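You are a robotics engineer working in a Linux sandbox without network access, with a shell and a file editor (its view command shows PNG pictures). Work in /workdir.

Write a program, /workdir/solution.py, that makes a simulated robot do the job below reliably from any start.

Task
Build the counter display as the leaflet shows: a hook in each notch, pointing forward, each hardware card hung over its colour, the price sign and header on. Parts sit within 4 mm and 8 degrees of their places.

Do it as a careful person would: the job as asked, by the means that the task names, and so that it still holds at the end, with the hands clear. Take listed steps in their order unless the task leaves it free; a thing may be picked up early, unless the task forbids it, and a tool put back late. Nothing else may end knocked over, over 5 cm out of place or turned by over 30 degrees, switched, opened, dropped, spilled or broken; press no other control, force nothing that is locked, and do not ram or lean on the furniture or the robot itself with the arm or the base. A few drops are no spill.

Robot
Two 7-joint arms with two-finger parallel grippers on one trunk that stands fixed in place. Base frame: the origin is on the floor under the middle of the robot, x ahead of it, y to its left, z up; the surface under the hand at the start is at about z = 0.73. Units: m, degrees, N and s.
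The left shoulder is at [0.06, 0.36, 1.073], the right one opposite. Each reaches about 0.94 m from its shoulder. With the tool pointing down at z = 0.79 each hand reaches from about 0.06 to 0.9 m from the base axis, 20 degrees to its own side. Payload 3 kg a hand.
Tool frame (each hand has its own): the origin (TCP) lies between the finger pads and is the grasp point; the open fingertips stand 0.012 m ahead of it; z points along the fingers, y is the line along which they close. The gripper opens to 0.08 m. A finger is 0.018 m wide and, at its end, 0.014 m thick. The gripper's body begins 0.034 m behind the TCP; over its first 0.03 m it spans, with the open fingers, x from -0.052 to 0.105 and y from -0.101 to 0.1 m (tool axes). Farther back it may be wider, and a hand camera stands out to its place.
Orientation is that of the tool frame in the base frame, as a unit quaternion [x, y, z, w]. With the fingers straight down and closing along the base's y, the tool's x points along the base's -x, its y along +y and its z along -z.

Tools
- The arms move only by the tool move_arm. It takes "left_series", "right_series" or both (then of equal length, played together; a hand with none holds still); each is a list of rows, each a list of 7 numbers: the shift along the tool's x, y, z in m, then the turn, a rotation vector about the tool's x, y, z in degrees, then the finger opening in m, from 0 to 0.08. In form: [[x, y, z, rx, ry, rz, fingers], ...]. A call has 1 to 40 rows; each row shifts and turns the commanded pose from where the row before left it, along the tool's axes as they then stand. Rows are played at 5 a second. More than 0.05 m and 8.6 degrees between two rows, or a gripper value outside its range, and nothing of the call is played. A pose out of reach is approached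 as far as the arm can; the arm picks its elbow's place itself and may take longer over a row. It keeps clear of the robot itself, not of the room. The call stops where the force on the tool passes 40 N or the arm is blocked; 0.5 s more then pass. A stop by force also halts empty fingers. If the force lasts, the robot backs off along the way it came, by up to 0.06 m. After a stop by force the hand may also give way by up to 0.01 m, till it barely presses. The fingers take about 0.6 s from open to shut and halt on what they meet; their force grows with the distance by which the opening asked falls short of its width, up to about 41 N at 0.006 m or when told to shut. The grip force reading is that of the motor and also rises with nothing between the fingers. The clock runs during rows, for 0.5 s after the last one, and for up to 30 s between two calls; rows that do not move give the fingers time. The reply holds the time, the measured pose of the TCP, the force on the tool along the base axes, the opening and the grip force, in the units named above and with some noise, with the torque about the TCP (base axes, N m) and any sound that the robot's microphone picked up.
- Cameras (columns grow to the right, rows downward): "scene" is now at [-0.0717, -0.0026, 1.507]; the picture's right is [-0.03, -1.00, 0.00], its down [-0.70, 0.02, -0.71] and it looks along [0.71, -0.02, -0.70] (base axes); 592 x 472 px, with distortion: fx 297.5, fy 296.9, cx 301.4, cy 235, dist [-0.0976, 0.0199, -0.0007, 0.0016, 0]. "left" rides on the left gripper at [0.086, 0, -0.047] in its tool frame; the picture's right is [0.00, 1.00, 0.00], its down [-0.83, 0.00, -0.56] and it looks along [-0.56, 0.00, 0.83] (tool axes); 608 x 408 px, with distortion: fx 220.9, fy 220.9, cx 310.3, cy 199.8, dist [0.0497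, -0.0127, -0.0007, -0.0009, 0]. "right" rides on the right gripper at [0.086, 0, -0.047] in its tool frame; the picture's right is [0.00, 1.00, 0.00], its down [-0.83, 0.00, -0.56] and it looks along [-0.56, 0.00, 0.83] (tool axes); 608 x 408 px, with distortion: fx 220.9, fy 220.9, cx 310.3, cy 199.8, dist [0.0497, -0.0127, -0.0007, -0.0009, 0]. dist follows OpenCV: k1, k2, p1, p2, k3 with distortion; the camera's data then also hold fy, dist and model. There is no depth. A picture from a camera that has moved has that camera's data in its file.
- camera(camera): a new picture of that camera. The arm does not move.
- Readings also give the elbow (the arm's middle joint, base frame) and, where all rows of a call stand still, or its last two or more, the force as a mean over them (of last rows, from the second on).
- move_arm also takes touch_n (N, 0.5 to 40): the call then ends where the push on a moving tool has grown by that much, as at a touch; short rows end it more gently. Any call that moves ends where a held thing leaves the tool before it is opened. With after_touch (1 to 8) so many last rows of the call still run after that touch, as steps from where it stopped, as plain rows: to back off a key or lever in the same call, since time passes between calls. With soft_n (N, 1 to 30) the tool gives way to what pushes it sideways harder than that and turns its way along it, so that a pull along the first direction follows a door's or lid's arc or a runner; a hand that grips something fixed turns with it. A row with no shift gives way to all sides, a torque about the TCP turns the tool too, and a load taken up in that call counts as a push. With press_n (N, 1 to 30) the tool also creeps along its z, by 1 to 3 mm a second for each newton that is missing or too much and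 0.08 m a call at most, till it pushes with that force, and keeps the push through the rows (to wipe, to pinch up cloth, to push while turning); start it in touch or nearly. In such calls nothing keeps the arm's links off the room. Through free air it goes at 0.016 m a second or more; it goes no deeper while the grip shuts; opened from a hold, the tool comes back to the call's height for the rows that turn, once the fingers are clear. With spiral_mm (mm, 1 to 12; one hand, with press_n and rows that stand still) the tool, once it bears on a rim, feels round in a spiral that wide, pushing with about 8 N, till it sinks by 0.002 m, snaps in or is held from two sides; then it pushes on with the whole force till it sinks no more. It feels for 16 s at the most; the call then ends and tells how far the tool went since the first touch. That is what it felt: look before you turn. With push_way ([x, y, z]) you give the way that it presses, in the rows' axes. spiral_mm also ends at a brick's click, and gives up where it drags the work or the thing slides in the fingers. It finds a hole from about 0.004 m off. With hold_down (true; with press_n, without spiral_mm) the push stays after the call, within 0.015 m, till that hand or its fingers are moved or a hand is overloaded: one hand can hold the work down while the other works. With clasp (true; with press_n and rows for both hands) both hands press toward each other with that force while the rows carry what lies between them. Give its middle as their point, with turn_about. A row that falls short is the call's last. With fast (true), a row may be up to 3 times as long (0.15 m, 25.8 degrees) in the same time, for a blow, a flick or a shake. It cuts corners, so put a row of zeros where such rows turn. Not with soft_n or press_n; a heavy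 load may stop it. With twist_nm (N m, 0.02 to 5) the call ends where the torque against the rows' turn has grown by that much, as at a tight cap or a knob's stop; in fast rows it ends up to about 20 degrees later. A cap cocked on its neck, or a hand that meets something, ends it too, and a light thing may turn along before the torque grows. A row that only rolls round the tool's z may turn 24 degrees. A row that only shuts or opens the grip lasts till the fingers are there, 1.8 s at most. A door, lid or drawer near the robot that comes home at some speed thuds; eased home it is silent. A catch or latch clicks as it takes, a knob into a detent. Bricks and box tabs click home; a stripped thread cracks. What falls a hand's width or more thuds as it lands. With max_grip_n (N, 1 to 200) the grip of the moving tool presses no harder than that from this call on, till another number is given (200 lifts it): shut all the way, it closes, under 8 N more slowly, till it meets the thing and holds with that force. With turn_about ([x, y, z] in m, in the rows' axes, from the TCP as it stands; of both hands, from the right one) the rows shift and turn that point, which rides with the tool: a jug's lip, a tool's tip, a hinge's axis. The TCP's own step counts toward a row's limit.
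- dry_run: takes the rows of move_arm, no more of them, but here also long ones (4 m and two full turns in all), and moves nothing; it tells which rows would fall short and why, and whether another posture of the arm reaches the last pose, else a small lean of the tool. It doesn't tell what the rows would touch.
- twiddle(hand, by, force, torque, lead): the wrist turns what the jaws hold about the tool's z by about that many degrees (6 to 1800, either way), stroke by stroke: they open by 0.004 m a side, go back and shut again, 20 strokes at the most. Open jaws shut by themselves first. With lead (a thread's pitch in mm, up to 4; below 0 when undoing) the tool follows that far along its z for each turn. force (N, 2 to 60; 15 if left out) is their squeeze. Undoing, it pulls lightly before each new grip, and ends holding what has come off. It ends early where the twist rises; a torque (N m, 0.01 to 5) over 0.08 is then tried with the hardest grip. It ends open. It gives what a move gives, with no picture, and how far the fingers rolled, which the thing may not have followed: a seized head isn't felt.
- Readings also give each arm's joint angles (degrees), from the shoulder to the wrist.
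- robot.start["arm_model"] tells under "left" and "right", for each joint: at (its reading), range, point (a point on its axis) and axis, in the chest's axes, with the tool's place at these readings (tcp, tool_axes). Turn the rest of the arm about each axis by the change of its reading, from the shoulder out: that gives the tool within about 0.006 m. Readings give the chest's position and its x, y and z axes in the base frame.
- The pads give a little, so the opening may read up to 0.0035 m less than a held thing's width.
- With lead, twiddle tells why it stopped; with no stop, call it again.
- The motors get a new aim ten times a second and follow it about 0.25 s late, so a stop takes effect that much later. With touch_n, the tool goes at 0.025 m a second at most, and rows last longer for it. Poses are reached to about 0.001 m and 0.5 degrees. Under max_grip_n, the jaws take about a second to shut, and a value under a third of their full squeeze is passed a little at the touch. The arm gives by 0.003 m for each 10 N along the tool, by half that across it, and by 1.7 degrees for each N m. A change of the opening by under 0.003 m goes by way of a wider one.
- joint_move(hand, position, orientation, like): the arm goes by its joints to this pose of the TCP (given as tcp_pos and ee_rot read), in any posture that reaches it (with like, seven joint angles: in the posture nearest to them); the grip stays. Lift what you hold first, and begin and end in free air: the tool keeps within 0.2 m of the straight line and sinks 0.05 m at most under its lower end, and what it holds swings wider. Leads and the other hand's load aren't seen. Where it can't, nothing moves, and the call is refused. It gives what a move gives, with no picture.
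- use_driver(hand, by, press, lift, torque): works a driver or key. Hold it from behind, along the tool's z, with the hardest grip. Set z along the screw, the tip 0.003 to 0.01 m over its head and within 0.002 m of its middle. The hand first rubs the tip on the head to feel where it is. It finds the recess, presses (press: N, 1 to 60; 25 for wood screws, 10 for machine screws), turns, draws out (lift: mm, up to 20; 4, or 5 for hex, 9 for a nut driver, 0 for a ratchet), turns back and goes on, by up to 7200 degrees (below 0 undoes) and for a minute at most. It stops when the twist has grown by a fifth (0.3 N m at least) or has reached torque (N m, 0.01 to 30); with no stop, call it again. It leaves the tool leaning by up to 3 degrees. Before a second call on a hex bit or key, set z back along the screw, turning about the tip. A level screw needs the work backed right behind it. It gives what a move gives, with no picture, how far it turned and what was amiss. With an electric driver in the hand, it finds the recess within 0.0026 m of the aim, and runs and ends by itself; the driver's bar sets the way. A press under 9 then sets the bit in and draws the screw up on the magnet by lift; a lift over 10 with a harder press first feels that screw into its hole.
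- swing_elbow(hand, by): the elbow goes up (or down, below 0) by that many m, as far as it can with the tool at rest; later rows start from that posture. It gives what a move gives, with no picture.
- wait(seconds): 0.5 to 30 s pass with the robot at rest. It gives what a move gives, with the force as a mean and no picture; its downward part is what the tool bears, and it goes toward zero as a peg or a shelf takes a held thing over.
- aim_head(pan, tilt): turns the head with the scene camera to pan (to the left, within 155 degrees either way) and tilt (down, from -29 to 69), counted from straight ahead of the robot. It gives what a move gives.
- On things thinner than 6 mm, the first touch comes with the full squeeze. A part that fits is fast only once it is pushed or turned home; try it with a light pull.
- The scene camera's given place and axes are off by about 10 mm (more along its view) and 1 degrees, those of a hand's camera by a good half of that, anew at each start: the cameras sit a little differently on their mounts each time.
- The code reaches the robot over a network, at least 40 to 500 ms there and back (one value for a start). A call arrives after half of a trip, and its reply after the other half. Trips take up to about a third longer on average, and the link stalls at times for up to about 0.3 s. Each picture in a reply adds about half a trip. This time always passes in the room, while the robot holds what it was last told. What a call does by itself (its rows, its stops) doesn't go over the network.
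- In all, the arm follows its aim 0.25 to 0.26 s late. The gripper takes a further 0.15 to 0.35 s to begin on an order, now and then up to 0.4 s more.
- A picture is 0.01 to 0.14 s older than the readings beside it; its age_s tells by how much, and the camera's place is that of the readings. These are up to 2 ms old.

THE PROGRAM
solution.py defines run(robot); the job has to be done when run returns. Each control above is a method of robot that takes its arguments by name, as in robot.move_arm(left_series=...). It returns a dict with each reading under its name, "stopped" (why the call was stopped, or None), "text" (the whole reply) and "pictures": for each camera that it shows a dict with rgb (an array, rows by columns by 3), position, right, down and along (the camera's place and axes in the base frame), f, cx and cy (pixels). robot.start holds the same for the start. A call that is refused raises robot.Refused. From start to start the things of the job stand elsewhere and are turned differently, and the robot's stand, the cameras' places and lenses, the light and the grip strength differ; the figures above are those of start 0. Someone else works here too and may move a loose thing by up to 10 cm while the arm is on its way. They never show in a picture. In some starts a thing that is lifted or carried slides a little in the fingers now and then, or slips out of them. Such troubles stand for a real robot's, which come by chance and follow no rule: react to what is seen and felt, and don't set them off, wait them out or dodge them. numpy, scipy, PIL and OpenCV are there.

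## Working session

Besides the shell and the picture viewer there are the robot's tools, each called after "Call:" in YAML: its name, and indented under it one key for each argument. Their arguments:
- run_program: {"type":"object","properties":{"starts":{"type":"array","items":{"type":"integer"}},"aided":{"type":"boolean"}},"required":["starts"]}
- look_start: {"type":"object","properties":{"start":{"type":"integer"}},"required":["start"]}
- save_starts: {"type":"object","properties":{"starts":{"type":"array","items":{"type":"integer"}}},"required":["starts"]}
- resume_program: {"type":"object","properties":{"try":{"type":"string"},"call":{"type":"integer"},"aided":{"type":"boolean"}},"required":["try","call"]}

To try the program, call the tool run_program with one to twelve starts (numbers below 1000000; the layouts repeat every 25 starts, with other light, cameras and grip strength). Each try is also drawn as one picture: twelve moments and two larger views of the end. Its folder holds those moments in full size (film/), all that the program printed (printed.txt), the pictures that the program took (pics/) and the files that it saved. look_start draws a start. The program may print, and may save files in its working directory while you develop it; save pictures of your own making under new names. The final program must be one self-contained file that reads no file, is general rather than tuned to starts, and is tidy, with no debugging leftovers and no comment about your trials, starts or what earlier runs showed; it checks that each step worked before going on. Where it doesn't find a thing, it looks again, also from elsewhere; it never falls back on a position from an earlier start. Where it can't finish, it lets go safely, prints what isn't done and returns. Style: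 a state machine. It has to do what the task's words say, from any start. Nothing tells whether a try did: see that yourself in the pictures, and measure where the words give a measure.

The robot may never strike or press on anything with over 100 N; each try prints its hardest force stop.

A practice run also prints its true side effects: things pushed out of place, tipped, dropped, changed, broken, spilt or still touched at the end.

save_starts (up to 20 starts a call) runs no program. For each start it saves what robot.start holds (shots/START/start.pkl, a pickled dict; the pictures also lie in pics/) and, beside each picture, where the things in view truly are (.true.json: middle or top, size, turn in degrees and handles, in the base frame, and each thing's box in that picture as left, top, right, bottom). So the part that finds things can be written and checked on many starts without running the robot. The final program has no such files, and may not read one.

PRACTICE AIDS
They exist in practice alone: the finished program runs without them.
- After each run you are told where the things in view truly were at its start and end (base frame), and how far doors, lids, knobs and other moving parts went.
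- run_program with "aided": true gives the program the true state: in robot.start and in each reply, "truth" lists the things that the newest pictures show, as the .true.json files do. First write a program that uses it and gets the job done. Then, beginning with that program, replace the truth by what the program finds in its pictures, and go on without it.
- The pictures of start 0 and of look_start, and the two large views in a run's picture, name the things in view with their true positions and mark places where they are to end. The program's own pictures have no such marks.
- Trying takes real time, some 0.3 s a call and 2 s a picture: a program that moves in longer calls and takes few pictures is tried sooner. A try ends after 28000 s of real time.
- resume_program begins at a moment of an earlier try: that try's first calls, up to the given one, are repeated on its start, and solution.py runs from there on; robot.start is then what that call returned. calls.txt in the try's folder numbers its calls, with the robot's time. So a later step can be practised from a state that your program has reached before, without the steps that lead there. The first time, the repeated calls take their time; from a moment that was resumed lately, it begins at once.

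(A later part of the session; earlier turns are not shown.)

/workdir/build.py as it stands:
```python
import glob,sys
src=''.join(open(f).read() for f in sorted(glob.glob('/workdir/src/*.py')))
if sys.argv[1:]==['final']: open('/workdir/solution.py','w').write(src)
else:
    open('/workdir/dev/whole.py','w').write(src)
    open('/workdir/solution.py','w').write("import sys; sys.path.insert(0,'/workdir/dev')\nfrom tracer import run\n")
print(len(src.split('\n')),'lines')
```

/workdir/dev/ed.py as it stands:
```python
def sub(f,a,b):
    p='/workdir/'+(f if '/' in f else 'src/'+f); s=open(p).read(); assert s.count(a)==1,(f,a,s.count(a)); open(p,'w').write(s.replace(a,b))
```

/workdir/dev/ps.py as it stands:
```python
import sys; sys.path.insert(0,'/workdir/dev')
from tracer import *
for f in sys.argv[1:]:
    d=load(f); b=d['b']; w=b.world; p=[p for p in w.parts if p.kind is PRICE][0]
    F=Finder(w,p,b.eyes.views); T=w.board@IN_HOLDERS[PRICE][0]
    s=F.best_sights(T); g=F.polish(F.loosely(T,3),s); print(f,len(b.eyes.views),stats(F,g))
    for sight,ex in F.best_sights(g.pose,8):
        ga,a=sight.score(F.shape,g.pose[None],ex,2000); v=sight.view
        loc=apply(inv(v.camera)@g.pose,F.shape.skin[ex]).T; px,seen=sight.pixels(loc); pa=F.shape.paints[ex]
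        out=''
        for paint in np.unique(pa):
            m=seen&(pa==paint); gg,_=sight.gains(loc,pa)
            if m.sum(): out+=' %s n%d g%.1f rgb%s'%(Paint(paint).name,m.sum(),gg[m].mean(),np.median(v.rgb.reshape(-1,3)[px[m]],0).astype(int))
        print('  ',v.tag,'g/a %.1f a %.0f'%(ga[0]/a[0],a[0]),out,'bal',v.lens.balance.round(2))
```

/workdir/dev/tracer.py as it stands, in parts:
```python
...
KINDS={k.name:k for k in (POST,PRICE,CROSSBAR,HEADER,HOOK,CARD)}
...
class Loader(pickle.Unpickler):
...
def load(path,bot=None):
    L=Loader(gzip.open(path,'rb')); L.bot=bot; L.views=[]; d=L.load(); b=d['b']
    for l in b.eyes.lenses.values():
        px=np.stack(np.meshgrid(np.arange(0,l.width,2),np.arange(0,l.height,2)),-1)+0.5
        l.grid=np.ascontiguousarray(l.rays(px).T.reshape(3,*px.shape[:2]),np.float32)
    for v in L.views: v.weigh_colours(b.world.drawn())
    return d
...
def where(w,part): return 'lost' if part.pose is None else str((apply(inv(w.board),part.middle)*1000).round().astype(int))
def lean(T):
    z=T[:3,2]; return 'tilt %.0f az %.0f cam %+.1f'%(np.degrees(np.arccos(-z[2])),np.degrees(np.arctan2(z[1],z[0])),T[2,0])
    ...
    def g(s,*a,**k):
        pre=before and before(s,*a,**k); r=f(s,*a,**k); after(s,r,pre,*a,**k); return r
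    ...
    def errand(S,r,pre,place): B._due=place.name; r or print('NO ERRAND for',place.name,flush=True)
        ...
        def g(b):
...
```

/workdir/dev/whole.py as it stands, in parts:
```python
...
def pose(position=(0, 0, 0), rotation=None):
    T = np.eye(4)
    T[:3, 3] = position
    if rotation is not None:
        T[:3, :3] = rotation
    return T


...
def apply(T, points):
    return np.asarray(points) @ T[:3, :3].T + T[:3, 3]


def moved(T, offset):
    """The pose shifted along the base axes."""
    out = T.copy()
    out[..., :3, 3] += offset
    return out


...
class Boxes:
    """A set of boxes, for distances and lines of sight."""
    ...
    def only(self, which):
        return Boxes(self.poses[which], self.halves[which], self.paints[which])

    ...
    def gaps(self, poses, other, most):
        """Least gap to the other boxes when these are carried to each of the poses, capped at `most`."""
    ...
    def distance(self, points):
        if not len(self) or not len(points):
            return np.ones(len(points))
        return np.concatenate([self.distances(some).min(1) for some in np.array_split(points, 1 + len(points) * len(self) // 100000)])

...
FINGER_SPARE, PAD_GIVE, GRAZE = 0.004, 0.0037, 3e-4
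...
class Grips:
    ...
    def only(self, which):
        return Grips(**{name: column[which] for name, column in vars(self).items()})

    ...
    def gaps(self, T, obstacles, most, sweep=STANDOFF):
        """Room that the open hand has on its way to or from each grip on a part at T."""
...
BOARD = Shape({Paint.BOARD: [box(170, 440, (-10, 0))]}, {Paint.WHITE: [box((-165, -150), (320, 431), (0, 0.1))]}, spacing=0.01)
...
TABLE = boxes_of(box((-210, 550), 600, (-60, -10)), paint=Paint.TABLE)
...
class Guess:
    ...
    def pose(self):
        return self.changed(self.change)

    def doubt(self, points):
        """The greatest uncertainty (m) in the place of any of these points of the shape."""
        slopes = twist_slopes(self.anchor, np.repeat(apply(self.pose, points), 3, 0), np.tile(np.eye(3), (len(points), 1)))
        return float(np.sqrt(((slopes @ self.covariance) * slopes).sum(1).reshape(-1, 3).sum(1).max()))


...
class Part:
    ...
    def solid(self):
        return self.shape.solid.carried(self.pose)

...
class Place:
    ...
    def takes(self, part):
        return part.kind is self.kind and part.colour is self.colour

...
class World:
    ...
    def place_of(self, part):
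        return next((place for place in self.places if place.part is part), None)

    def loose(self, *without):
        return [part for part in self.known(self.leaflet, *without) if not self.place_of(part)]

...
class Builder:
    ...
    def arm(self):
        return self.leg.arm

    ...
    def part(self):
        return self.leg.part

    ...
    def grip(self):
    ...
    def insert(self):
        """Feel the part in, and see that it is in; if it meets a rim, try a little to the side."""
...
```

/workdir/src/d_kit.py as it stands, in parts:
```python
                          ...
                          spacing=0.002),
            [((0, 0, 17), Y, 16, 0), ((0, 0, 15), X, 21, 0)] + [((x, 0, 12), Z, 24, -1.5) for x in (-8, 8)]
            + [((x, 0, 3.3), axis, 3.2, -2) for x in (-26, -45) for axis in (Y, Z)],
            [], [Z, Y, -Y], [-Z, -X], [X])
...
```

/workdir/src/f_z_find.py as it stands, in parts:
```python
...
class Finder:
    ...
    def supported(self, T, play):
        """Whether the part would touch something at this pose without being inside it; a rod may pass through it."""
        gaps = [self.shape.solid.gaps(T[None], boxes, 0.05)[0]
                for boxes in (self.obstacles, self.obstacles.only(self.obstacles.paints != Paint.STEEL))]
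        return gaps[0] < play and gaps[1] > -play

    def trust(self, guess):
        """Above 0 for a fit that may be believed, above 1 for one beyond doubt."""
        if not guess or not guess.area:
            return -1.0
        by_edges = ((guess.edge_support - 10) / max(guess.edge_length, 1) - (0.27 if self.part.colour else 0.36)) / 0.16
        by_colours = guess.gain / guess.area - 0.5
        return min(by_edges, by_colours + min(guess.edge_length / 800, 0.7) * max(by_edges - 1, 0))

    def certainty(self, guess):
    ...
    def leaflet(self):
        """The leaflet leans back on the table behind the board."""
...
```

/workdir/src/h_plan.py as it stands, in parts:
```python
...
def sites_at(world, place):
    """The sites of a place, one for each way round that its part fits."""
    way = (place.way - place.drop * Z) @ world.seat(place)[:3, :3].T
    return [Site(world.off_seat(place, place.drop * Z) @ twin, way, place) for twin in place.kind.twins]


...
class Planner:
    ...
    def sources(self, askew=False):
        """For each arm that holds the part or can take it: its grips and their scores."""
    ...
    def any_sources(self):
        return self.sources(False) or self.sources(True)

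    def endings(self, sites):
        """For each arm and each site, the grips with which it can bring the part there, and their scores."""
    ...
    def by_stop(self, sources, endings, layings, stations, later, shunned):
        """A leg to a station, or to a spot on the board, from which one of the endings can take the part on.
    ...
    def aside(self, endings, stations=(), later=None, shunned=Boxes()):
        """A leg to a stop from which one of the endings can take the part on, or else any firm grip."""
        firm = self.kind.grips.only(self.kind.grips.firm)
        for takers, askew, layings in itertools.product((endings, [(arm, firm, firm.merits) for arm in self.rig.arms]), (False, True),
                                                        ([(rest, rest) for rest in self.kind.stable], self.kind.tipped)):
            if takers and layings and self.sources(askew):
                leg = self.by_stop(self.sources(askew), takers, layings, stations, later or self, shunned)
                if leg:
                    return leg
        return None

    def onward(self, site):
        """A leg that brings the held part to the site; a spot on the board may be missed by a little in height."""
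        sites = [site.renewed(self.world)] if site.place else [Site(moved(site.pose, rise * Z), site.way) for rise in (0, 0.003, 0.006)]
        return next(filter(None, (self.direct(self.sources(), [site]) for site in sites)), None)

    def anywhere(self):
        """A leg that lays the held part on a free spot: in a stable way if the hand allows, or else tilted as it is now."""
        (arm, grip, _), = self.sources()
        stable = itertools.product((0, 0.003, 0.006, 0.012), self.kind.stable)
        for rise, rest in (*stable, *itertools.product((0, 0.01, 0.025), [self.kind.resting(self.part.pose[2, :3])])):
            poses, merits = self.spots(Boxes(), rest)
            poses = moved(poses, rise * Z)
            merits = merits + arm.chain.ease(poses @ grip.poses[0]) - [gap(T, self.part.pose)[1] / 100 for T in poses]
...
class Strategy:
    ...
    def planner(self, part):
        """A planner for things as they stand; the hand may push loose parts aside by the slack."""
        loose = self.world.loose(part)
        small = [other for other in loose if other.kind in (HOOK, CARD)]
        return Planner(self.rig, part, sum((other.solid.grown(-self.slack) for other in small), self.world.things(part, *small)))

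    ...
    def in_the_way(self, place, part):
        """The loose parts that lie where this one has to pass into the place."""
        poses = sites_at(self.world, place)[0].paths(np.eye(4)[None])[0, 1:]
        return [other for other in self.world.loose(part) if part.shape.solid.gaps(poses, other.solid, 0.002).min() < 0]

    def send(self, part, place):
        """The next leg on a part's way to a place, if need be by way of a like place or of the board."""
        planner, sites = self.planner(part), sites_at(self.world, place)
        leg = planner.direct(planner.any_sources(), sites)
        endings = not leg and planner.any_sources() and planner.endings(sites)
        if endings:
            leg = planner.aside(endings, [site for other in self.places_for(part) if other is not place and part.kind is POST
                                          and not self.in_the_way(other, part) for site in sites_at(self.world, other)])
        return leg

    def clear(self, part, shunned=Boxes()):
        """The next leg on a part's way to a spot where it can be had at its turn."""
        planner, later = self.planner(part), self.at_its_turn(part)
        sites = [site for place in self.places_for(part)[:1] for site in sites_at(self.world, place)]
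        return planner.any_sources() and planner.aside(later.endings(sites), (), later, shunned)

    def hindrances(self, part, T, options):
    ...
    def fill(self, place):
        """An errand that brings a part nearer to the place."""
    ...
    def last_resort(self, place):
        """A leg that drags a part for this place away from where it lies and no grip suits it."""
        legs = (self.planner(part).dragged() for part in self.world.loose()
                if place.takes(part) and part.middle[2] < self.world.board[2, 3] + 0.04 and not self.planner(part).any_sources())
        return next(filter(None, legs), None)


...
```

View /workdir/v/a.png

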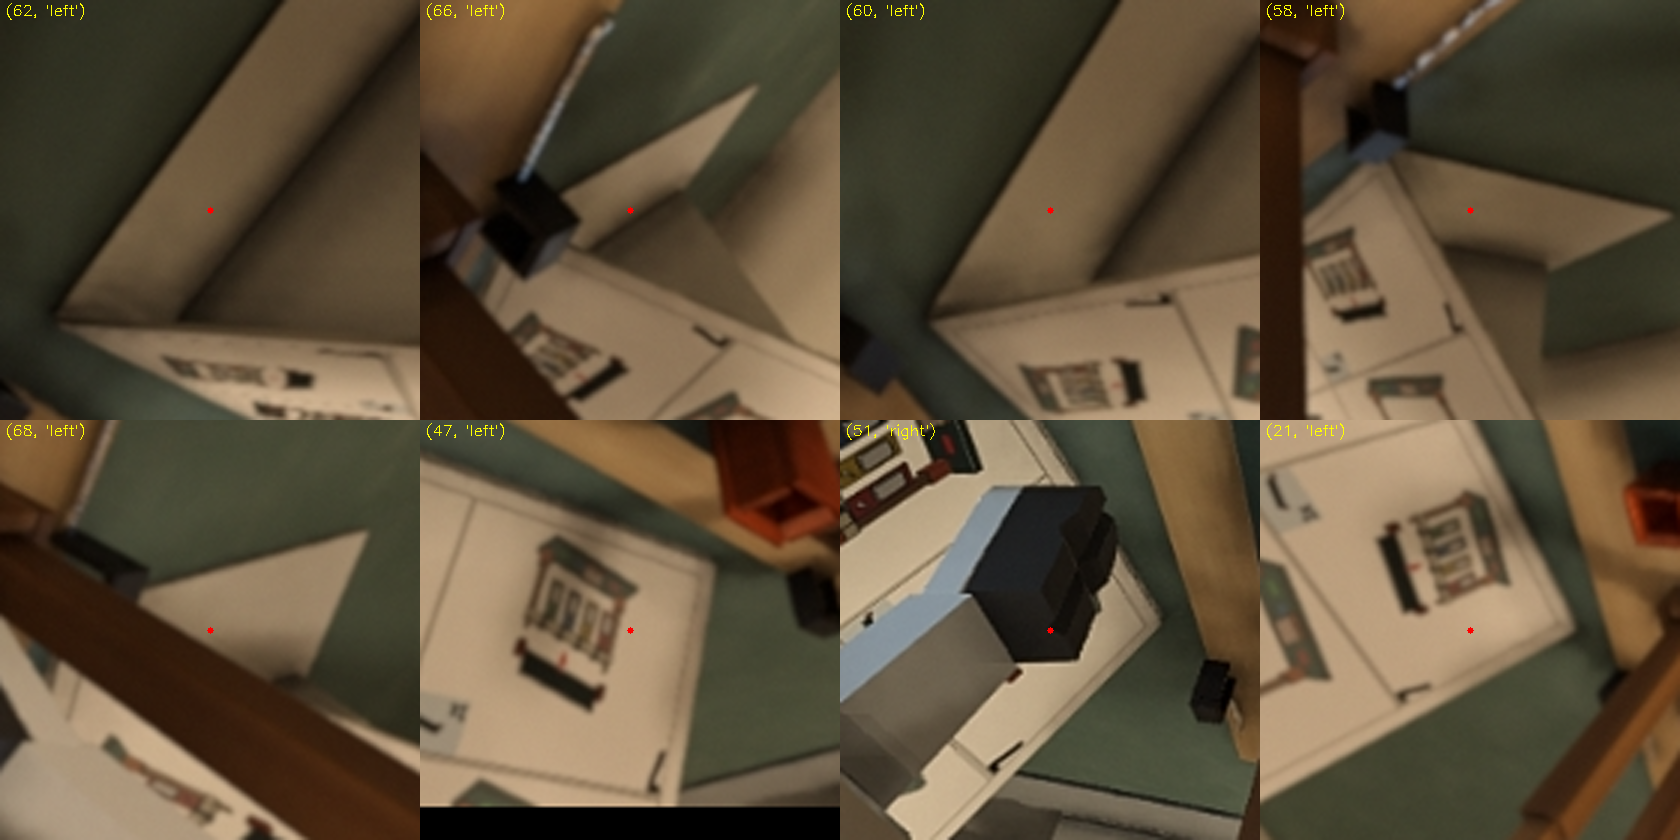

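```bash
cd /workdir/dev && python - <<'E'
from ed import sub
sub('f_z_find.py','''        """Whether the part would touch something at this pose without being inside it; a rod may pass through it."""
''','''        """Whether the part would touch something at this pose without being inside it; a rod may pass through it."""
        if self.world.leaflet.solid.distance(apply(T, self.shape.middle)[None])[0] < 0.01:
            return False
''')
sub('f_z_find.py','''        """Above 0 for a fit that may be believed, above 1 for one beyond doubt."""
''','''        """Above 0 for a fit that may be believed, above 1 for one beyond doubt.

        Light and shade can belie a colour, so very good edges are enough, except for the cards, which are all of one shape."""
''')
sub('f_z_find.py','''        return min(by_edges, by_colours + min(guess.edge_length / 800, 0.7) * max(by_edges - 1, 0))
''','''        by_both = min(by_edges, by_colours + min(guess.edge_length / 800, 0.7) * max(by_edges - 1, 0))
        return by_both if self.part.colour or guess.edge_length < 200 else max(by_both, by_edges - 1)
''')
E
cd .. ; cat src/b_kin.py; cat src/g_arm.py
```

```text
# ---------------------------------------------------------------- arm kinematics

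class Chain:
    """Kinematics of one arm; every method takes a stack of postures (radians)."""

    def __init__(self, model, chest):
        axes, points = [], []
        T = chest
        for axis, point, at in zip(model["axis"], model["point"], model["at"]):
            axes.append(T[:3, :3] @ unit(axis))
            points.append(apply(T, point))
            T = T @ pose(point) @ turn(axis, -at) @ pose(-np.array(point))
        self.axes, self.points = np.array(axes), np.array(points)
        self.home = T @ pose(model["tcp"], Rotation.from_matrix(np.array(model["tool_axes"]).T).as_matrix())
        self.low, self.high = np.radians(model["range"]).T
        self.shoulder = self.points[1]
        self.skew = np.array([np.cross(np.eye(3), a) for a in self.axes])
        self.skew2 = self.skew @ self.skew
        self.inward = np.sign(self.axes[0, 2])
        elbow, wrist = self.points[[3, 5]]
        balls = [(4, elbow + share * (wrist - elbow) + side * self.axes[5], 0.062)
                 for share in (0, 0.25, 0.5, 0.75, 1) for side in ((-0.06, 0, 0.06) if share > 0.4 else (0,))]
        back = apply(self.home, (0, 0, -0.207))
        balls += [(5, back + out * self.home[:3, 2], 0.052) for out in (-0.03, 0.01, 0.05)]
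        self.ball_links, self.ball_points, self.ball_radii = map(np.array, zip(*balls))

    def links(self, Q):
        """Displacement of each link from the zero posture."""
        R = np.eye(3) + np.sin(Q)[..., None, None] * self.skew + (1 - np.cos(Q))[..., None, None] * self.skew2
        T = np.zeros(Q.shape + (4, 4))
        T[..., :3, :3] = R
        T[..., :3, 3] = self.points - np.einsum("nkij,kj->nki", R, self.points)
        T[..., 3, 3] = 1
        for k in range(1, 7):
            T[:, k] = T[:, k - 1] @ T[:, k]
        return T

    def tool(self, Q):
        return self.links(Q)[:, 6] @ self.home

    def balls(self, Q):
        """Centres of the balls that cover the forearm and the wrist."""
        L = self.links(Q)[:, self.ball_links]
        return np.einsum("nkij,kj->nki", L[..., :3, :3], self.ball_points) + L[..., :3, 3]

    def strain(self, Q):
        """Grows as joints near their stops, the arm straightens or the elbow sinks."""
        near = np.degrees(np.minimum(Q - self.low, self.high - Q))
        near[:, 3] -= 20
        elbow = self.balls(Q)[:, 0, 2] - self.shoulder[2]
        return (np.maximum(1 - near / 30, 0) ** 2).sum(1) + np.maximum(0.08 - elbow, 0) * 3 + 0.1 * np.abs(Q[:, 2])

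    def ease(self, targets):
        """A quick guess at how well the arm reaches tool poses: 0 at best, minus infinity if too far."""
        along_tool = targets[..., :3, 2]
        arm = targets[..., :3, 3] - 0.207 * along_tool - self.shoulder
        ahead = (arm * along_tool).sum(-1)
        length = np.linalg.norm(arm, axis=-1)
        stretch = np.hypot(ahead, np.sqrt(np.maximum(length ** 2 - ahead ** 2, 0)) - 0.088)
        ease = (-np.maximum(stretch - 0.66, 0) * 10 - np.maximum(-ahead / length - 0.1, 0) * 2
                - np.maximum(along_tool[..., 2] + 0.3, 0))
        return np.where((stretch < 0.717) & (ahead > -0.75 * length), ease, -np.inf)

    def seeds(self, targets):
        """Several elbow-up postures to start from for each target: (targets, seeds, joints)."""
        way = targets[:, :3, 3] - 0.2 * targets[:, :3, 2] - self.shoulder
        Q = np.tile(np.radians([[0, 35, 0, 90, roll, 45, -45] for roll in (0, -65, 65, -135, 135)]), (len(targets), 1, 1))
        Q[..., 0] = self.inward * np.arctan2(way[:, 1], way[:, 0])[:, None]
        spins = np.radians(np.arange(-195, 110, 30))
        trials = np.repeat(Q[:, :, None], len(spins), 2)
        trials[..., 6] = spins
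        R = self.tool(trials.reshape(-1, 7))[:, :3, :3].reshape(*trials.shape[:3], 3, 3)
        Q[..., 6] = spins[np.einsum("nskij,nij->nsk", R, targets[:, :3, :3]).argmax(2)]
        return Q

    def solve(self, targets, seeds, rounds=40):
        """Postures near the seeds that reach the targets, and which of them do."""
        Q = np.array(seeds, float)
        targets = np.broadcast_to(targets, (len(Q), 4, 4))
        low, high = self.low + np.radians(5), self.high - np.radians(5)
        low[3], high[5] = np.radians((35, 125))
        lever = 0.25
        live = np.arange(len(Q))
        reached = np.zeros(len(Q), bool)
        for _ in range(rounds):
            q = Q[live] = np.clip(Q[live], low, high)
            L = self.links(q)
            T = L[:, 6] @ self.home
            spin = rotation_vectors(targets[live, :3, :3] @ T[:, :3, :3].transpose(0, 2, 1))
            error = np.hstack([targets[live, :3, 3] - T[:, :3, 3], lever * spin])
            size = np.linalg.norm(error, axis=1)
            reached[live] = size < 2e-4
            going = size >= 2e-4
            if not going.any():
                break
            live, q, L, T, error, size = (a[going] for a in (live, q, L, T, error, size))
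            axes = np.einsum("nkij,kj->nki", L[..., :3, :3], self.axes)
            points = np.einsum("nkij,kj->nki", L[..., :3, :3], self.points) + L[..., :3, 3]
            J = np.concatenate([cross(axes, T[:, None, :3, 3] - points), lever * axes], 2)
            damping = (1e-5 + 0.05 * size ** 2)[:, None, None] * np.eye(6)
            free = np.ones_like(q)
            for _ in range(2):
                W = J * free[..., None]
                step = (W @ np.linalg.solve(W.transpose(0, 2, 1) @ W + damping, error[..., None]))[..., 0]
                free = free * ~(((q <= low) & (step < 0)) | ((q >= high) & (step > 0)))
            Q[live] = q + step * np.minimum(1, 0.5 / np.maximum(np.abs(step).max(1, keepdims=True), 1e-9))
        return Q, reached



# ---------------------------------------------------------------- moving the arms

class Rig:
    """The robot with its latest readings."""

    def __init__(self, robot, world):
        self.robot, self.world, self.readings = robot, world, robot.start
        self.arms = [Arm(self, "left"), Arm(self, "right")]
        self.arms[0].other, self.arms[1].other = self.arms[::-1]

    def ask(self, control, **arguments):
        """Run one control and tell why it stopped early, if it did."""
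        try:
            self.readings = getattr(self.robot, control)(**arguments)
        except self.robot.Refused as refusal:
            raise Trouble(f"{control} was refused: {refusal}") from None
        return self.readings["stopped"]


class Arm:
    """One arm. `aim` is the commanded pose; `load` is the part that it holds, and `grip` tells how."""

    def __init__(self, rig, side):
        self.rig, self.world, self.side, self.other = rig, rig.world, side, None
        start = rig.readings
        self.chain = Chain(start["arm_model"][side], pose(start["chest position"], np.array(start["chest axes"]).T))
        self.outward = -self.chain.inward * Y
        self.aim, self.opening = self.pose, float(np.clip(self.width, 0, 0.08))
        self.load = self.grip = None
        parked = frame(self.chain.shoulder + (0.36, 0, -0.02) + 0.12 * self.outward, -Z, -X)
        self.parked = self.chain.solve(parked, self.chain.seeds(parked[None])[0, :1], 100)[0][0]

    def reading(self, name):
        return self.rig.readings[f"{self.side}_{name}"]

    @property
    def pose(self):
        return pose(self.reading("tcp_pos"), Rotation.from_quat(self.reading("ee_rot")).as_matrix())

    @property
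    def posture(self):
        return np.radians(self.reading("joint angles"))

    @property
    def width(self):
        return self.reading("grip_width")

    @property
    def force(self):
        return np.array(self.reading("ft_force"))

    def hand(self):
        """The hand and what it holds, in the tool frame."""
        if self.load is None:
            return hand_boxes(self.width)
        return hand_boxes(self.width) + self.load.shape.solid.carried(inv(self.grip.poses[0]))

    def links(self, posture=None):
        centres = self.chain.balls((self.posture if posture is None else posture)[None])[0]
        return Boxes([pose(c) for c in centres], np.outer(self.chain.ball_radii, np.ones(3)) * 0.9, Paint.ROBOT)

    def body(self):
        return self.links() + hand_boxes(self.width).carried(self.pose)

    def link_room(self, Q, obstacles):
        centres = self.chain.balls(Q)
        return ((obstacles + ROBOT_STAND).distance(centres.reshape(-1, 3)).reshape(len(Q), -1) - self.chain.ball_radii).min(1)

    def room(self, Q, obstacles):
        """Least gap between the arm, with its load, and the obstacles in each posture."""
        return np.minimum(self.link_room(Q, obstacles), self.hand().gaps(self.chain.tool(Q), obstacles, 0.04))

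    def reach(self, paths, obstacles, start=None):
        """For each path of tool poses, the best postures to follow it with and their cost (infinite if none)."""
        if start is None:
            seeds = self.chain.seeds(paths[:, 0])
            seeds = np.concatenate([seeds, np.tile(self.posture, (len(paths), 1, 1))], 1)
        else:
            seeds = np.tile(start, (len(paths), 1, 1))
        count = seeds.shape[1]
        Q = np.repeat(seeds.reshape(-1, 1, 7), paths.shape[1], 1)
        cost = np.zeros(len(Q))
        live = np.arange(len(Q))
        for k in range(paths.shape[1]):
            if not len(live):
                break
            before = Q[live, max(k - 1, 0)]
            Q[live, k], good = self.chain.solve(paths[live // count, k], before)
            if k or start is not None:
                good &= np.abs(Q[live, k] - before).max(1) < np.radians(50)
            room = self.link_room(Q[live, k], obstacles)
            cost[live] = np.maximum(cost[live], self.chain.strain(Q[live, k]) + np.maximum(0.03 - room, 0) * 30)
            live = live[good & (room > 0.006)]
        cost = np.where(np.isin(np.arange(len(Q)), live), cost, np.inf) + 0.1 * np.abs(Q[:, 0] - self.posture).max(1)
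        best = cost.reshape(-1, count).argmin(1) + count * np.arange(len(paths))
        return Q[best], cost[best]

    def vias(self, posture):
        """Postures some way up, back or to the side from this one."""
        T = self.chain.tool(posture[None])[0]
        home = unit((self.chain.shoulder - T[:3, 3]) * (1, 1, 0))
        offsets = [rise * Z + pull * home + side * np.cross(Z, home)
                   for rise, pull in ((0.06, 0), (0.12, 0), (0.12, 0.05), (0.2, 0.02), (0.2, 0.12), (0.03, 0.12), (0.3, 0.2))
                   for side in (0, -0.07, 0.07)] + [-0.08 * T[:3, 2], 0.06 * (Z - T[:3, 2])]
        postures, good = self.chain.solve(np.array([moved(T, offset) for offset in offsets]), np.tile(posture, (len(offsets), 1)))
        return postures[good]

    def route(self, goal):
        """Postures that lead to the goal with room to spare, if there are any; a load is kept low and over the board."""
        if np.abs(goal - self.posture).max() < np.radians(0.3):
            return []
        obstacles = self.world.obstacles(self.load) + self.other.body()
        ends = np.array([self.posture, goal])
        end_points, end_room = self.chain.tool(ends)[:, :3, 3], self.room(ends, obstacles)
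        middle = ends.mean(0) * (1, 0, 1, 0, 1, 1, 1) + np.radians([[0, a, 0, b, 0, 0, 0] for a, b in ((0, 100), (15, 85))])
        nodes = np.vstack([ends, *map(self.vias, ends), middle, self.parked])
        lengths = np.abs(nodes[:, None] - nodes) @ (0.8, 0.8, 0.5, 0.6, 0.3, 0.3, 0.2)

        def toll(a, b):
            """Nothing for a stretch with ample room, more for a tight one; less room will do near the ends."""
            Q = np.linspace(nodes[a], nodes[b], 3 + int(lengths[a, b] / 0.015))
            away = np.linalg.norm(self.chain.tool(Q)[:, None, :3, 3] - end_points, axis=2)
            room, least = self.room(Q, obstacles), np.minimum(0.7 * end_room, end_room - 0.001)
            return next((cost for cost, growth, ample in ((0, 0.2, 0.03), (0.5, 0.04, 0.014))
                         if (room > np.minimum((least + growth * away).min(1), ample)).all()), np.inf)

        costs, tried = lengths + 0.3, set()
        if self.load:
            points = self.chain.tool(nodes)[:, :3, 3]
            perils = self.world.peril(points)
            costs += 15 * (perils[:, None] + perils) * np.linalg.norm(points[:, None] - points, axis=2)
        while True:
            total, onward = dijkstra(costs, indices=1, return_predecessors=True)
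            if np.isinf(total[0]):
                return None
            way = [0]
            while way[-1] != 1:
                way.append(onward[way[-1]])
            untried = [(a, b) for a, b in zip(way, way[1:]) if {(a, b), (b, a)}.isdisjoint(tried)]
            if not untried:
                return nodes[way[1:]]
            a, b = min(untried, key=min)
            tried.add((a, b))
            costs[[a, b], [b, a]] += toll(a, b)

    def follow(self, way):
        """Go through the postures; with a load in short stretches, as the robot may pick a way of its own for long ones."""
        for posture in way:
            poses = self.chain.tool(np.linspace(self.posture, posture, 9))
            turning = sum(gap(a, b)[1] for a, b in zip(poses, poses[1:])) if self.load else 0
            for stop in np.linspace(self.posture, posture, 2 + int(turning / 65))[1:]:
                self.swing(stop)

    def travel(self, goal):
        """Go to a posture by the joints, round all that is known to stand in the way."""
        way = self.route(goal)
        if way is None:
            raise Trouble(f"the {self.side} arm finds no free way")
        self.follow(way)

    def swing(self, posture):
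        """Move straight by the joints; where the robot will not, go by halves and in the end by rows."""
        start = self.posture
        poses = self.chain.tool(np.linspace(start, posture, 9))
        points, target = poses[:, :3, 3], poses[-1]
        bulge = np.linalg.norm(points - np.linspace(points[0], points[-1], 9), axis=1).max()
        try:
            if bulge > 0.15 or points[:, 2].min() < points[[0, -1], 2].min() - 0.035:
                raise Trouble("the way bends too much for one move")
            stopped = self.rig.ask("joint_move", hand=self.side, position=target[:3, 3].tolist(),
                                   orientation=Rotation.from_matrix(target[:3, :3]).as_quat().tolist(),
                                   like=np.degrees(posture).tolist())
        except Trouble:
            if np.abs(posture - start).max() > np.radians(30):
                self.swing((start + posture) / 2)
                return self.swing(posture)
            stopped = self.glide(*poses[2::2])
        else:
            self.arrive(target, stopped)
        if stopped or gap(self.pose, target)[0] > 0.01:
            raise Trouble(f"the {self.side} arm was stopped on its way: {stopped}")

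    def parked_now(self):
        return np.abs(self.parked - self.posture).max() < np.radians(8)

    def park(self):
        if not self.parked_now():
            self.travel(self.parked)

    def arrive(self, target, stopped):
        """Keep track of the commanded pose and of the load after a move."""
        distance, degrees = gap(self.pose, target)
        self.aim = self.pose if stopped or distance > 0.004 or degrees > 2 else target
        if self.load is not None:
            self.load.pose = self.pose @ inv(self.grip.poses[0])
            if self.width < min(0.4 * self.grip.widths[0], self.grip.widths[0] - PAD_GIVE) or "left the tool" in (stopped or ""):
                self.note_slip()

    def note_slip(self):
        lost, self.load = self.load, None
        self.world.lose(lost)
        raise Trouble(f"the {lost.name} has slipped out of the {self.side} hand")

    def glide(self, *targets, step=0.02, opening=None, **options):
        """Move the tool in straight lines through the targets; tells why it stopped early, if it did."""
        self.opening = self.opening if opening is None else float(min(opening, 0.08))
        poses = [self.aim]
        for target in targets:
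            distance, degrees = gap(poses[-1], target)
            count = int(max(1, np.ceil(distance / step), np.ceil(degrees / 6)))
            poses += [between(poses[-1], target, (k + 1) / count) for k in range(count)]
        for first in range(0, len(poses) - 1, 40):
            stretch = poses[first:first + 41]
            steps = [untwist(inv(a) @ b) for a, b in zip(stretch, stretch[1:])]
            rows = [[*v[:3].tolist(), *np.degrees(v[3:]).tolist(), self.opening] for v in steps]
            stopped = self.rig.ask("move_arm", **{f"{self.side}_series": rows}, **options)
            self.arrive(stretch[-1], stopped)
            if stopped:
                return stopped
        return None

    def settle(self, target, within=0.0003):
        """Take out what is left of the tool's lag behind a pose in free air."""
        for _ in range(3):
            distance, degrees = gap(self.pose, target)
            if distance < within and degrees < 0.25:
                break
            self.glide(self.aim @ inv(self.pose) @ target)

    def feel(self, *targets, step=0.004, force=5):
        """Move so that the tool truly passes through the targets, and end at a touch; tells whether it touched."""
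        lag = self.aim @ inv(self.pose)
        return bool(self.glide(*[lag @ target for target in targets], step=step, touch_n=force))

    def fingers(self, opening):
        if abs(min(opening, 0.08) - self.opening) > 5e-4:
            self.glide(self.aim, opening=opening)

    def withdraw(self, distance):
        return distance > 0 and self.feel(self.pose @ shift(z=-distance), step=0.005, force=8)

    def hold(self, part, grip, tool):
        """Note that the fingers hold a part, with the tool at this pose in its frame."""
        self.load, part.pose = part, self.pose @ inv(tool)
        self.grip = grip.but(poses=tool[None], spans=grip.widths)

    def release(self):
        self.load = None
        self.fingers(self.grip.widths[0] + 2 * FINGER_SPARE)
```

```bash
cd /workdir && cat dev/t_fall.py; cat dev/t_plan.py; grep -h "slipped out" runs/0{15,16,17,23,24}*/printed.txt | sed 's/ of the.*//' | sort | uniq -c
```

```text
"""python dev/t_fall.py KIND N seed : drop the due part at random rests and see whether the strategy gets it into its place"""
import sys,glob,copy
sys.path.insert(0,'/workdir/dev')
from tracer import *
class L(Loader):
    def persistent_load(s,p): return None if p[0]=='view' else Loader.persistent_load(s,p)
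word,N,seed=sys.argv[1],int(sys.argv[2]),int(sys.argv[3]); rng=np.random.default_rng(seed)
cands=[]
for d in glob.glob('/workdir/runs/023_start*')+glob.glob('/workdir/runs/017_start*'):
    P=open(d+'/printed.txt').read().split('\n')
    for a,c in zip(P,P[1:]):
        if a.startswith('LEG') and word in a.split(':')[0] and word in a.split(':')[1].split('[')[0] and 'approach' in c:
            cands.append(d+'/state%04d_choose.pk'%int(re.search(r'#(\d+)',c).group(1)))
cands=sorted(f for f in cands if os.path.exists(f))
def settle(w,p,T):
    ob=w.obstacles(p); S=p.shape.solid
    def drop(T):
        zs=np.arange(0.06,-0.03,-0.0005); g=S.gaps(np.array([moved(T,Z*z) for z in zs]),ob,0.001); k=(g<0).argmax()
        return None if k==0 else moved(T,Z*zs[k-1])
    com=p.shape.middle if p.kind not in (HOOK,HEADER) else np.array([-0.008,0,0.012]) if p.kind is HOOK else np.array([0,0,0.0355])
    T=drop(T)
    if T is None: return None
    for it in range(25):
        c=apply(T,com); best=T
        for ax in (T[:3,0],T[:3,1],T[:3,2]):
            if abs(ax[2])>0.8: continue
            for deg in (-4,4,-1.5,1.5):
                U_=drop(pose(c)@turn(ax,deg)@pose(-c)@T)
                if U_ is not None and apply(U_,com)[2]<apply(best,com)[2]-1e-4: best=U_
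        if best is T: break
        T=best
    return T
ok=0
for n in range(N):
    f=cands[rng.integers(len(cands))]
    l=L(gzip.open(f,'rb')); l.views=[]; b=l.load()['b']; w=b.world; S=b.strategy
    for a in b.rig.arms: b.rig.readings[a.side+'_joint angles']=np.degrees(a.parked)
    place=next(p for p in w.places if not p.part); e=S.errand(place)
    p=e[1].part if e and place.takes(e[1].part) else next(p for p in w.loose() if place.takes(p))
    while True:
        k=rng.integers(len(p.kind.rests)); rest=p.kind.rests[k]
        if p.kind in (HEADER,PRICE) and k!=1: continue
        yaw=rng.uniform(0,360); 
        T=w.board@shift(rng.uniform(-0.17,0.16),rng.uniform(-0.4,0.4))@turn(Z,yaw)@rest
        if p.kind in (HEADER,CROSSBAR):
            ax=T[:3,1]; T=pose(T[:3,3])@turn(Z,90-np.degrees(np.arctan2(ax[1],ax[0]))+rng.normal(0,20)+180*rng.integers(2))@pose(-T[:3,3])@T
        T=settle(w,p,T)
        if T is not None and apply(T,p.shape.corners)[:,0].min()>0.515 and apply(T,p.shape.middle)[2]<0.79: break
    p.pose=T; p.misses=[]; out=[]; t0=time.time(); desc='%s %s up %s'%(p.name,where(w,p),T[2,:3].round(1))
    for it in range(6):
        e=S.errand(place)
        if not e:
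            pickle.dump((f,w.parts.index(p),p.pose),open('/tmp/fall_%s_%d.pk'%(word,n),'wb')); S.slack=0; P=S.planner(p); out.append('NONE'+(' (drag)' if S.last_resort(place) else '')+' Z %s src %s'%(p.pose[:3,2].round(1),[(a.side,{int(x*1000):int((g.widths==x).sum()) for x in set(g.widths)}) for a,g,_ in P.any_sources()])); break
        leg=e[1]; q=leg.part; d=leg.destination
        old=w.place_of(q)
        if old: old.part=None
        out.append('%s w%.0f%s>%s'%(q.name[:6],leg.grip.widths[0]*1000,'' if leg.grip.firm[0] else '~',d.place.name if d.place else 'spot'))
        q.pose=d.pose
        if d.place: d.place.part=q
        else:
            R=min(q.kind.stable,key=lambda r:angle(r[2,:3],d.pose[2,:3])) 
            if angle(R[2,:3],d.pose[2,:3])>2: q.pose=settle(w,q,d.pose)
        if place.part: ok+=1; break
    print('%s | %s | %.0fs'%(desc,'; '.join(out),time.time()-t0),flush=True)
print(word,ok,'of',N)
from fake import *
import os
def layout(n):
    w=World(); rig=Rig(Fake(n),w); load_truth(w,truth(n)); f='/workdir/dev/lay%d.pkl'%n
    if os.path.exists(f):
        w.board,w.leaflet.pose,ps=pickle.load(open(f,'rb'))
        for p,T in zip(w.parts,ps): p.pose=T
    else: w.leaflet.pose=w.board@shift(0.215,0.03,-0.004)@turn(Y,30)
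    w.plinth=w.board
    for a in rig.arms: rig.readings[a.side+'_joint angles']=np.degrees(a.parked)
    return w,rig
def loc(w,x): return '(%d,%d)'%tuple((apply(inv(w.board),x)*1000).round()[:2])
if __name__=='__main__':
  for n in map(int,sys.argv[1:]):
    w,rig=layout(n); B=w.board; out=[]; t0=time.time(); S=Strategy(rig); skip=set(); legs=0
    for it in range(26):
        place=next((p for p in w.places if not p.part and p not in skip),None)
        if not place: break
        e=S.errand(place)
        if not e: out.append('NONE '+place.name); skip.add(place); continue
        leg=e[1]; p=leg.part; d=leg.destination; legs+=1
        old=w.place_of(p)
        if old: old.part=None
        if d.place is not place:
            out.append('%s%s%s>%s'%(p.name,loc(w,p.middle),'' if leg.grip.firm[0] else '~' if np.allclose(leg.grip.takes,leg.grip.poses) else '~~',d.place.name if d.place else loc(w,apply(d.pose,p.shape.middle))))
        p.pose=d.pose
        if d.place: d.place.part=p
    print(n,'%.0fs'%(time.time()-t0),legs,'legs;','; '.join(out),flush=True)
      4 carry: the green card has slipped out
      1 carry: the header has slipped out
      6 carry: the hook has slipped out
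      1 carry: the price sign has slipped out
      4 carry: the yellow card has slipped out
      2 lift: the blue card has slipped out
      1 lift: the crossbar has slipped out
      5 lift: the hook has slipped out
```

```bash
cd /workdir/dev && python - <<'E'
from ed import sub
sub('h_plan.py','''                if leg:
                    return leg
        return None

    def onward(self, site):''','''                if leg:
                    return leg
        return None

    def into_the_open(self, shunned=Boxes()):
        """A leg that moves the part, in the way that it lies now, to where there is room for a grip that can turn it over."""
        grips, up = self.kind.grips, self.part.pose[2, :3]
        rest = max((rest @ twin for rest in self.kind.rests for twin in self.kind.twins), key=lambda rest: rest[2, :3] @ up)
        turners = grips.only(np.any([grips.gaps(self.world.board @ T, self.ground, 0.002) > GRAZE for T in self.kind.stable], axis=0))
        takers = [(arm, turners, turners.merits) for arm in self.rig.arms]
        legs = (self.by_stop(self.sources(askew), takers, [(rest, rest)], (), self, shunned + self.part.solid)
                for askew in (False, True) if rest[2, :3] @ up > 0.8 and self.sources(askew))
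        return next(filter(None, legs), None)

    def onward(self, site):''')
sub('h_plan.py','''                                          and not self.in_the_way(other, part) for site in sites_at(self.world, other)])
        return leg
''','''                                          and not self.in_the_way(other, part) for site in sites_at(self.world, other)])
        return leg or endings and planner.into_the_open()
''')
sub('h_plan.py','''        return planner.any_sources() and planner.aside(later.endings(sites), (), later, shunned)
''','''        return planner.any_sources() and (planner.aside(later.endings(sites), (), later, shunned) or planner.into_the_open(shunned))
''')
E
cd .. && python build.py && cat > dev/t_state.py <<'E'
"""python dev/t_state.py STATE.pk : plan on from a saved state, kinematically"""
import sys; sys.path.insert(0,'/workdir/dev')
from tracer import *
class L(Loader):
    def persistent_load(s,p): return None if p[0]=='view' else Loader.persistent_load(s,p)
l=L(gzip.open(sys.argv[1],'rb')); l.views=[]; b=l.load()['b']; w=b.world; S=b.strategy
for a in b.rig.arms: b.rig.readings[a.side+'_joint angles']=np.degrees(a.parked)
for it in range(int(sys.argv[2])):
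    place=next((p for p in w.places if not p.part),None)
    if not place: break
    t0=time.time(); e=S.errand(place)
    if not e:
        leg=S.last_resort(place); print('NONE',place.name,'drag' if leg else '',[p.name+where(w,p) for p in w.loose()],'%.0fs'%(time.time()-t0))
        if not leg: break
        print('  drag',leg.arm.side,lean(leg.part.pose@leg.grip.poses[0]),leg.destination.way*1000,(leg.part.pose@leg.grip.poses[0])[:3,3]*1000); leg.part.pose=moved(leg.part.pose,leg.destination.way[0]*(1,1,0)); continue
    leg=e[1]; q=leg.part; d=leg.destination; old=w.place_of(q)
    if old: old.part=None
    s='%s%s up %s w%.0f%s %s (%s)'%(q.name,where(w,q),q.pose[2,:3].round(1),leg.grip.widths[0]*1000,'' if leg.grip.firm[0] else '~',leg.arm.side,lean(q.pose@leg.grip.takes[0]))
    q.pose=d.pose
    if d.place: d.place.fill(q)
    print(s,'->',d.place.name if d.place else where(w,q),q.pose[2,:3].round(1),'%.0fs'%(time.time()-t0),flush=True)
E
python dev/t_state.py runs/024_start125/state0648_choose.pk 4; python dev/ps.py runs/024_start144/state{0088_choose,0095_choose,0126_choose,0161_choose}.pk | grep trust
```

```text
2822 lines
hook[  5 149  12] up [-0.  0. -1.] w16~ left (tilt 5 az 176 cam +0.1) -> [-150  375   12] [ 0. -0. -1.] 48s
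hook[-150  375   12] up [ 0. -0. -1.] w21 left (tilt 75 az 0 cam -1.0) -> [-105  200    8] [ 0. -1.  0.] 6s
hook[-105  200    8] up [ 0. -1.  0.] w21~ left (tilt 20 az 19 cam -0.3) -> [-90 225  14] [-0.  -0.3  1. ] 4s
hook[-90 225  14] up [-0.  -0.3  1. ] w21 left (tilt 33 az -90 cam +0.5) -> hook over red [0. 0. 1.] 0s
runs/024_start144/state0088_choose.pk 20 trust 1.1 g/a -1.0 a 7075 e 0.71/799 d 0.6
runs/024_start144/state0095_choose.pk 3 trust 1.1 g/a -1.3 a 4509 e 0.72/601 d 0.7
runs/024_start144/state0126_choose.pk 14 trust 0.6 g/a -0.5 a 3956 e 0.63/809 d 0.8
runs/024_start144/state0161_choose.pk 16 trust 0.8 g/a -0.5 a 7728 e 0.66/984 d 0.6
```

```bash
cd /workdir && cat > dev/t_turn.py <<'E'
import sys; sys.path.insert(0,'/workdir/dev')
from tracer import *
K=KINDS[sys.argv[1]]; g=K.grips; G=(TABLE+BOARD.solid)
def ok(T): return g.gaps(T,G,0.002)>GRAZE
def tilt(T): return np.degrees(np.arccos(np.clip(-(T@g.poses)[:,2,2],-1,1)))
print(len(g),{int(w*1000):(int((g.widths==w).sum()),int(g.firm[g.widths==w].sum())) for w in set(g.widths)})
for r in K.rests:
    a=ok(r); print('rest',r[2,:3].round(1),{int(w*1000):int((a&(g.widths==w)).sum()) for w in set(g.widths)})
    for s in K.stable+[t for _,t in K.tipped]:
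        m=a&ok(s)
        if m.any(): print('   ->',s[2,:3].round(1),{(int(w*1000)):sorted({(int(round(x)),int(round(y))) for x,y in zip(tilt(r)[m&(g.widths==w)],tilt(s)[m&(g.widths==w)])},key=max)[:3] for w in set(g.widths[m])})
E
python dev/t_turn.py hook
```

```text
3941 {16: (661, 624), 24: (1191, 0), 3: (1635, 0), 21: (454, 406)}
rest [0. 0. 1.] {16: 186, 24: 0, 3: 34, 21: 156}
   -> [0. 0. 1.] {16: [(0, 0), (15, 15), (30, 30)], 3: [(0, 0), (15, 15), (30, 30)], 21: [(0, 0), (15, 15), (30, 30)]}
   -> [ 0.  -1.   0.3] {21: [(30, 42), (45, 27)]}
   -> [0.  0.3 1. ] {16: [(0, 18), (15, 23), (30, 35)], 21: [(15, 3), (0, 18), (30, 12)]}
   -> [ 0.  -0.3  1. ] {16: [(0, 18), (15, 23), (30, 35)], 21: [(15, 3), (0, 18), (30, 12)]}
   -> [0.  1.  0.3] {21: [(30, 42), (45, 27)]}
rest [0. 1. 0.] {16: 0, 24: 176, 3: 110, 21: 85}
   -> [0. 1. 0.] {21: [(0, 0), (15, 15), (30, 30)], 3: [(0, 0), (15, 15), (30, 30)], 24: [(0, 0), (15, 15), (30, 30)]}
   -> [0.  0.3 1. ] {21: [(45, 27)]}
   -> [ 0.   1.  -0.3] {21: [(15, 3), (0, 18), (30, 12)], 3: [(0, 18), (15, 23), (30, 35)], 24: [(0, 18), (15, 23), (30, 35)]}
   -> [0.  1.  0.3] {21: [(15, 3), (0, 18), (30, 12)], 3: [(0, 18), (15, 23), (30, 35)], 24: [(0, 18), (15, 23), (30, 35)]}
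rest [ 0. -1.  0.] {16: 0, 24: 176, 3: 110, 21: 85}
   -> [ 0. -1.  0.] {21: [(0, 0), (15, 15), (30, 30)], 3: [(0, 0), (15, 15), (30, 30)], 24: [(0, 0), (15, 15), (30, 30)]}
   -> [ 0.  -1.   0.3] {21: [(15, 3), (0, 18), (30, 12)], 3: [(0, 18), (15, 23), (30, 35)], 24: [(0, 18), (15, 23), (30, 35)]}
   -> [ 0.  -1.  -0.3] {21: [(15, 3), (0, 18), (30, 12)], 3: [(0, 18), (15, 23), (30, 35)], 24: [(0, 18), (15, 23), (30, 35)]}
   -> [ 0.  -0.3  1. ] {21: [(45, 27)]}
rest [ 0.  0. -1.] {16: 93, 24: 0, 3: 288, 21: 0}
rest [-1.  0.  0.] {16: 22, 24: 24, 3: 662, 21: 0}
   -> [ 0. -1.  0.] {3: [(75, 15)]}
   -> [0. 0. 1.] {3: [(75, 15)]}
   -> [0. 1. 0.] {3: [(75, 15)]}
   -> [ 0.  -1.   0.3] {3: [(75, 23)]}
   -> [ 0.  -1.  -0.3] {3: [(75, 23)]}
   -> [ 0.   1.  -0.3] {3: [(75, 23)]}
   -> [0.  1.  0.3] {3: [(75, 23)]}
```

```bash
cd /workdir/dev && python - <<'E'
from ed import sub
sub('d_kit.py','''[((0, 0, 17), Y, 16, 0), ((0, 0, 15), X, 21, 0)] + [((x, 0, 12), Z, 24, -1.5) for x in (-8, 8)]
''','''[((0, 0, 17), Y, 16, 0), ((0, 0, 15), X, 21, 0), ((0, 0, 23), X, 21, -1)] + [((x, 0, 12), Z, 24, -1.5) for x in (-8, 8)]
''')
E
cd .. && python build.py && python dev/t_turn.py hook | tail -14; for k in card post crossbar header "price sign"; do python dev/t_turn.py "$k" | cut -c1-200; done
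```

```text
2822 lines
rest [ 0. -1.  0.] {16: 0, 24: 176, 3: 110, 21: 172}
   -> [ 0. -1.  0.] {21: [(0, 0), (15, 15), (30, 30)], 3: [(0, 0), (15, 15), (30, 30)], 24: [(0, 0), (15, 15), (30, 30)]}
   -> [ 0.  -1.   0.3] {21: [(15, 3), (0, 18), (30, 12)], 3: [(0, 18), (15, 23), (30, 35)], 24: [(0, 18), (15, 23), (30, 35)]}
   -> [ 0.  -1.  -0.3] {21: [(15, 3), (0, 18), (30, 12)], 3: [(0, 18), (15, 23), (30, 35)], 24: [(0, 18), (15, 23), (30, 35)]}
   -> [ 0.  -0.3  1. ] {21: [(45, 27), (15, 57)]}
rest [ 0.  0. -1.] {16: 93, 24: 0, 3: 288, 21: 0}
rest [-1.  0.  0.] {16: 22, 24: 24, 3: 662, 21: 0}
   -> [ 0. -1.  0.] {3: [(75, 15)]}
   -> [0. 0. 1.] {3: [(75, 15)]}
   -> [0. 1. 0.] {3: [(75, 15)]}
   -> [ 0.  -1.   0.3] {3: [(75, 23)]}
   -> [ 0.  -1.  -0.3] {3: [(75, 23)]}
   -> [ 0.   1.  -0.3] {3: [(75, 23)]}
   -> [0.  1.  0.3] {3: [(75, 23)]}
2373 {46: (2081, 1409), 44: (184, 64), 31: (108, 44)}
rest [1. 0. 0.] {46: 162, 44: 76, 31: 42}
   -> [1. 0. 0.] {46: [(0, 0), (15, 15), (30, 30)], 44: [(0, 0), (15, 15), (30, 30)], 31: [(0, 0), (15, 15), (30, 30)]}
   -> [1.  0.  0.3] {46: [(15, 3), (0, 18), (30, 12)], 44: [(0, 18), (15, 23), (30, 35)], 31: [(15, 3), (0, 18), (30, 12)]}
   -> [ 1.   0.  -0.3] {46: [(15, 3), (0, 18), (30, 12)], 44: [(0, 18), (15, 23), (30, 35)], 31: [(15, 3), (0, 18), (30, 12)]}
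   -> [ 1.  -0.3  0. ] {31: [(0, 18), (15, 23), (30, 35)], 44: [(15, 3), (0, 18), (30, 12)]}
   -> [1.  0.3 0. ] {31: [(0, 18), (15, 23), (30, 35)], 44: [(15, 3), (0, 18), (30, 12)]}
rest [0. 0. 1.] {46: 637, 44: 0, 31: 12}
   -> [-1.  0.  0.] {46: [(45, 45), (60, 30), (75, 15)]}
   -> [1. 0. 0.] {46: [(45, 45), (60, 30), (75, 15)]}
   -> [-1.   0.  -0.3] {46: [(90, 18)]}
   -> [-1.   0.   0.3] {46: [(30, 42), (45, 27), (15, 57)], 31: [(45, 27), (60, 12)]}
   -> [1.  0.  0.3] {46: [(30, 42), (45, 27), (15, 57)], 31: [(45, 27), (60, 12)]}
   -> [ 1.   0.  -0.3] {46: [(90, 18)]}
rest [ 0.  0. -1.] {46: 754, 44: 0, 31: 40}
   -> [-1.  0.  0.] {46: [(45, 45), (60, 30), (75, 15)], 31: [(45, 45), (75, 15), (90, 0)]}
   -> [1. 0. 0.] {46: [(45, 45), (60, 30), (75, 15)], 31: [(45, 45), (75, 15), (90, 0)]}
   -> [-1.   0.  -0.3] {46: [(30, 42), (45, 27), (15, 57)], 31: [(45, 27), (60, 12), (75, 3)]}
   -> [-1.   0.   0.3] {46: [(90, 18)], 31: [(90, 18)]}
   -> [-1.   0.3  0. ] {31: [(45, 48), (75, 23), (90, 18)]}
   -> [-1.  -0.3  0. ] {31: [(45, 48), (75, 23), (90, 18)]}
   -> [1.  0.  0.3] {46: [(90, 18)], 31: [(90, 18)]}
   -> [ 1.   0.  -0.3] {46: [(30, 42), (45, 27), (15, 57)], 31: [(45, 27), (60, 12), (75, 3)]}
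   -> [ 1.  -0.3  0. ] {31: [(45, 48), (75, 23), (90, 18)]}
   -> [1.  0.3 0. ] {31: [(45, 48), (75, 23), (90, 18)]}
rest [0. 1. 0.] {46: 0, 44: 10, 31: 0}
   -> [-1.   0.  -0.3] {44: [(60, 35)]}
   -> [-1.   0.3  0. ] {44: [(45, 27), (60, 12)]}
   -> [ 1.   0.  -0.3] {44: [(60, 35)]}
   -> [1.  0.3 0. ] {44: [(45, 27), (60, 12)]}
3988 {18: (2920, 2792), 12: (1068, 1000)}
rest [1. 0. 0.] {18: 393, 12: 93}
   -> [1. 0. 0.] {18: [(0, 0), (15, 15), (30, 30)], 12: [(0, 0), (15, 15), (30, 30)]}
rest [0. 0. 1.] {18: 1016, 12: 1068}
   -> [-1.  0.  0.] {18: [(45, 45), (60, 30), (75, 15)], 12: [(45, 45), (60, 30), (75, 15)]}
   -> [ 0. -1.  0.] {18: [(45, 45), (60, 30), (75, 15)], 12: [(45, 45), (60, 30), (75, 15)]}
   -> [0. 1. 0.] {18: [(45, 45), (60, 30), (75, 15)], 12: [(45, 45), (60, 30), (75, 15)]}
   -> [1. 0. 0.] {18: [(45, 45), (60, 30), (75, 15)], 12: [(45, 45), (60, 30), (75, 15)]}
3732 {24: (1408, 1092), 14: (1668, 1600), 20: (656, 572)}
rest [0. 0. 1.] {24: 264, 14: 705, 20: 0}
   -> [0. 0. 1.] {24: [(0, 0), (15, 15), (30, 30)], 14: [(0, 0), (15, 15), (30, 30)]}
rest [1. 0. 0.] {24: 104, 14: 0, 20: 292}
   -> [1. 0. 0.] {20: [(0, 0), (15, 15), (30, 30)], 24: [(0, 0), (15, 15), (30, 30)]}
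rest [ 0.  0. -1.] {24: 293, 14: 737, 20: 0}
2839 {49: (542, 462), 6: (1153, 1139), 24: (1144, 0)}
rest [0. 0. 1.] {49: 0, 6: 986, 24: 68}
   -> [0. 0. 1.] {24: [(30, 30), (45, 45)], 6: [(0, 0), (15, 15), (30, 30)]}
rest [1. 0. 0.] {49: 222, 6: 0, 24: 288}
3299 {4: (1721, 1721), 70: (1578, 1578)}
rest [0. 0. 1.] {4: 697, 70: 444}
   -> [0. 0. 1.] {4: [(0, 0), (15, 15), (30, 30)], 70: [(0, 0), (15, 15), (30, 30)]}
rest [1. 0. 0.] {4: 0, 70: 20}
rest [0. 1. 0.] {4: 489, 70: 0}
   -> [0. 0. 1.] {4: [(45, 45), (60, 30), (30, 60)]}
```

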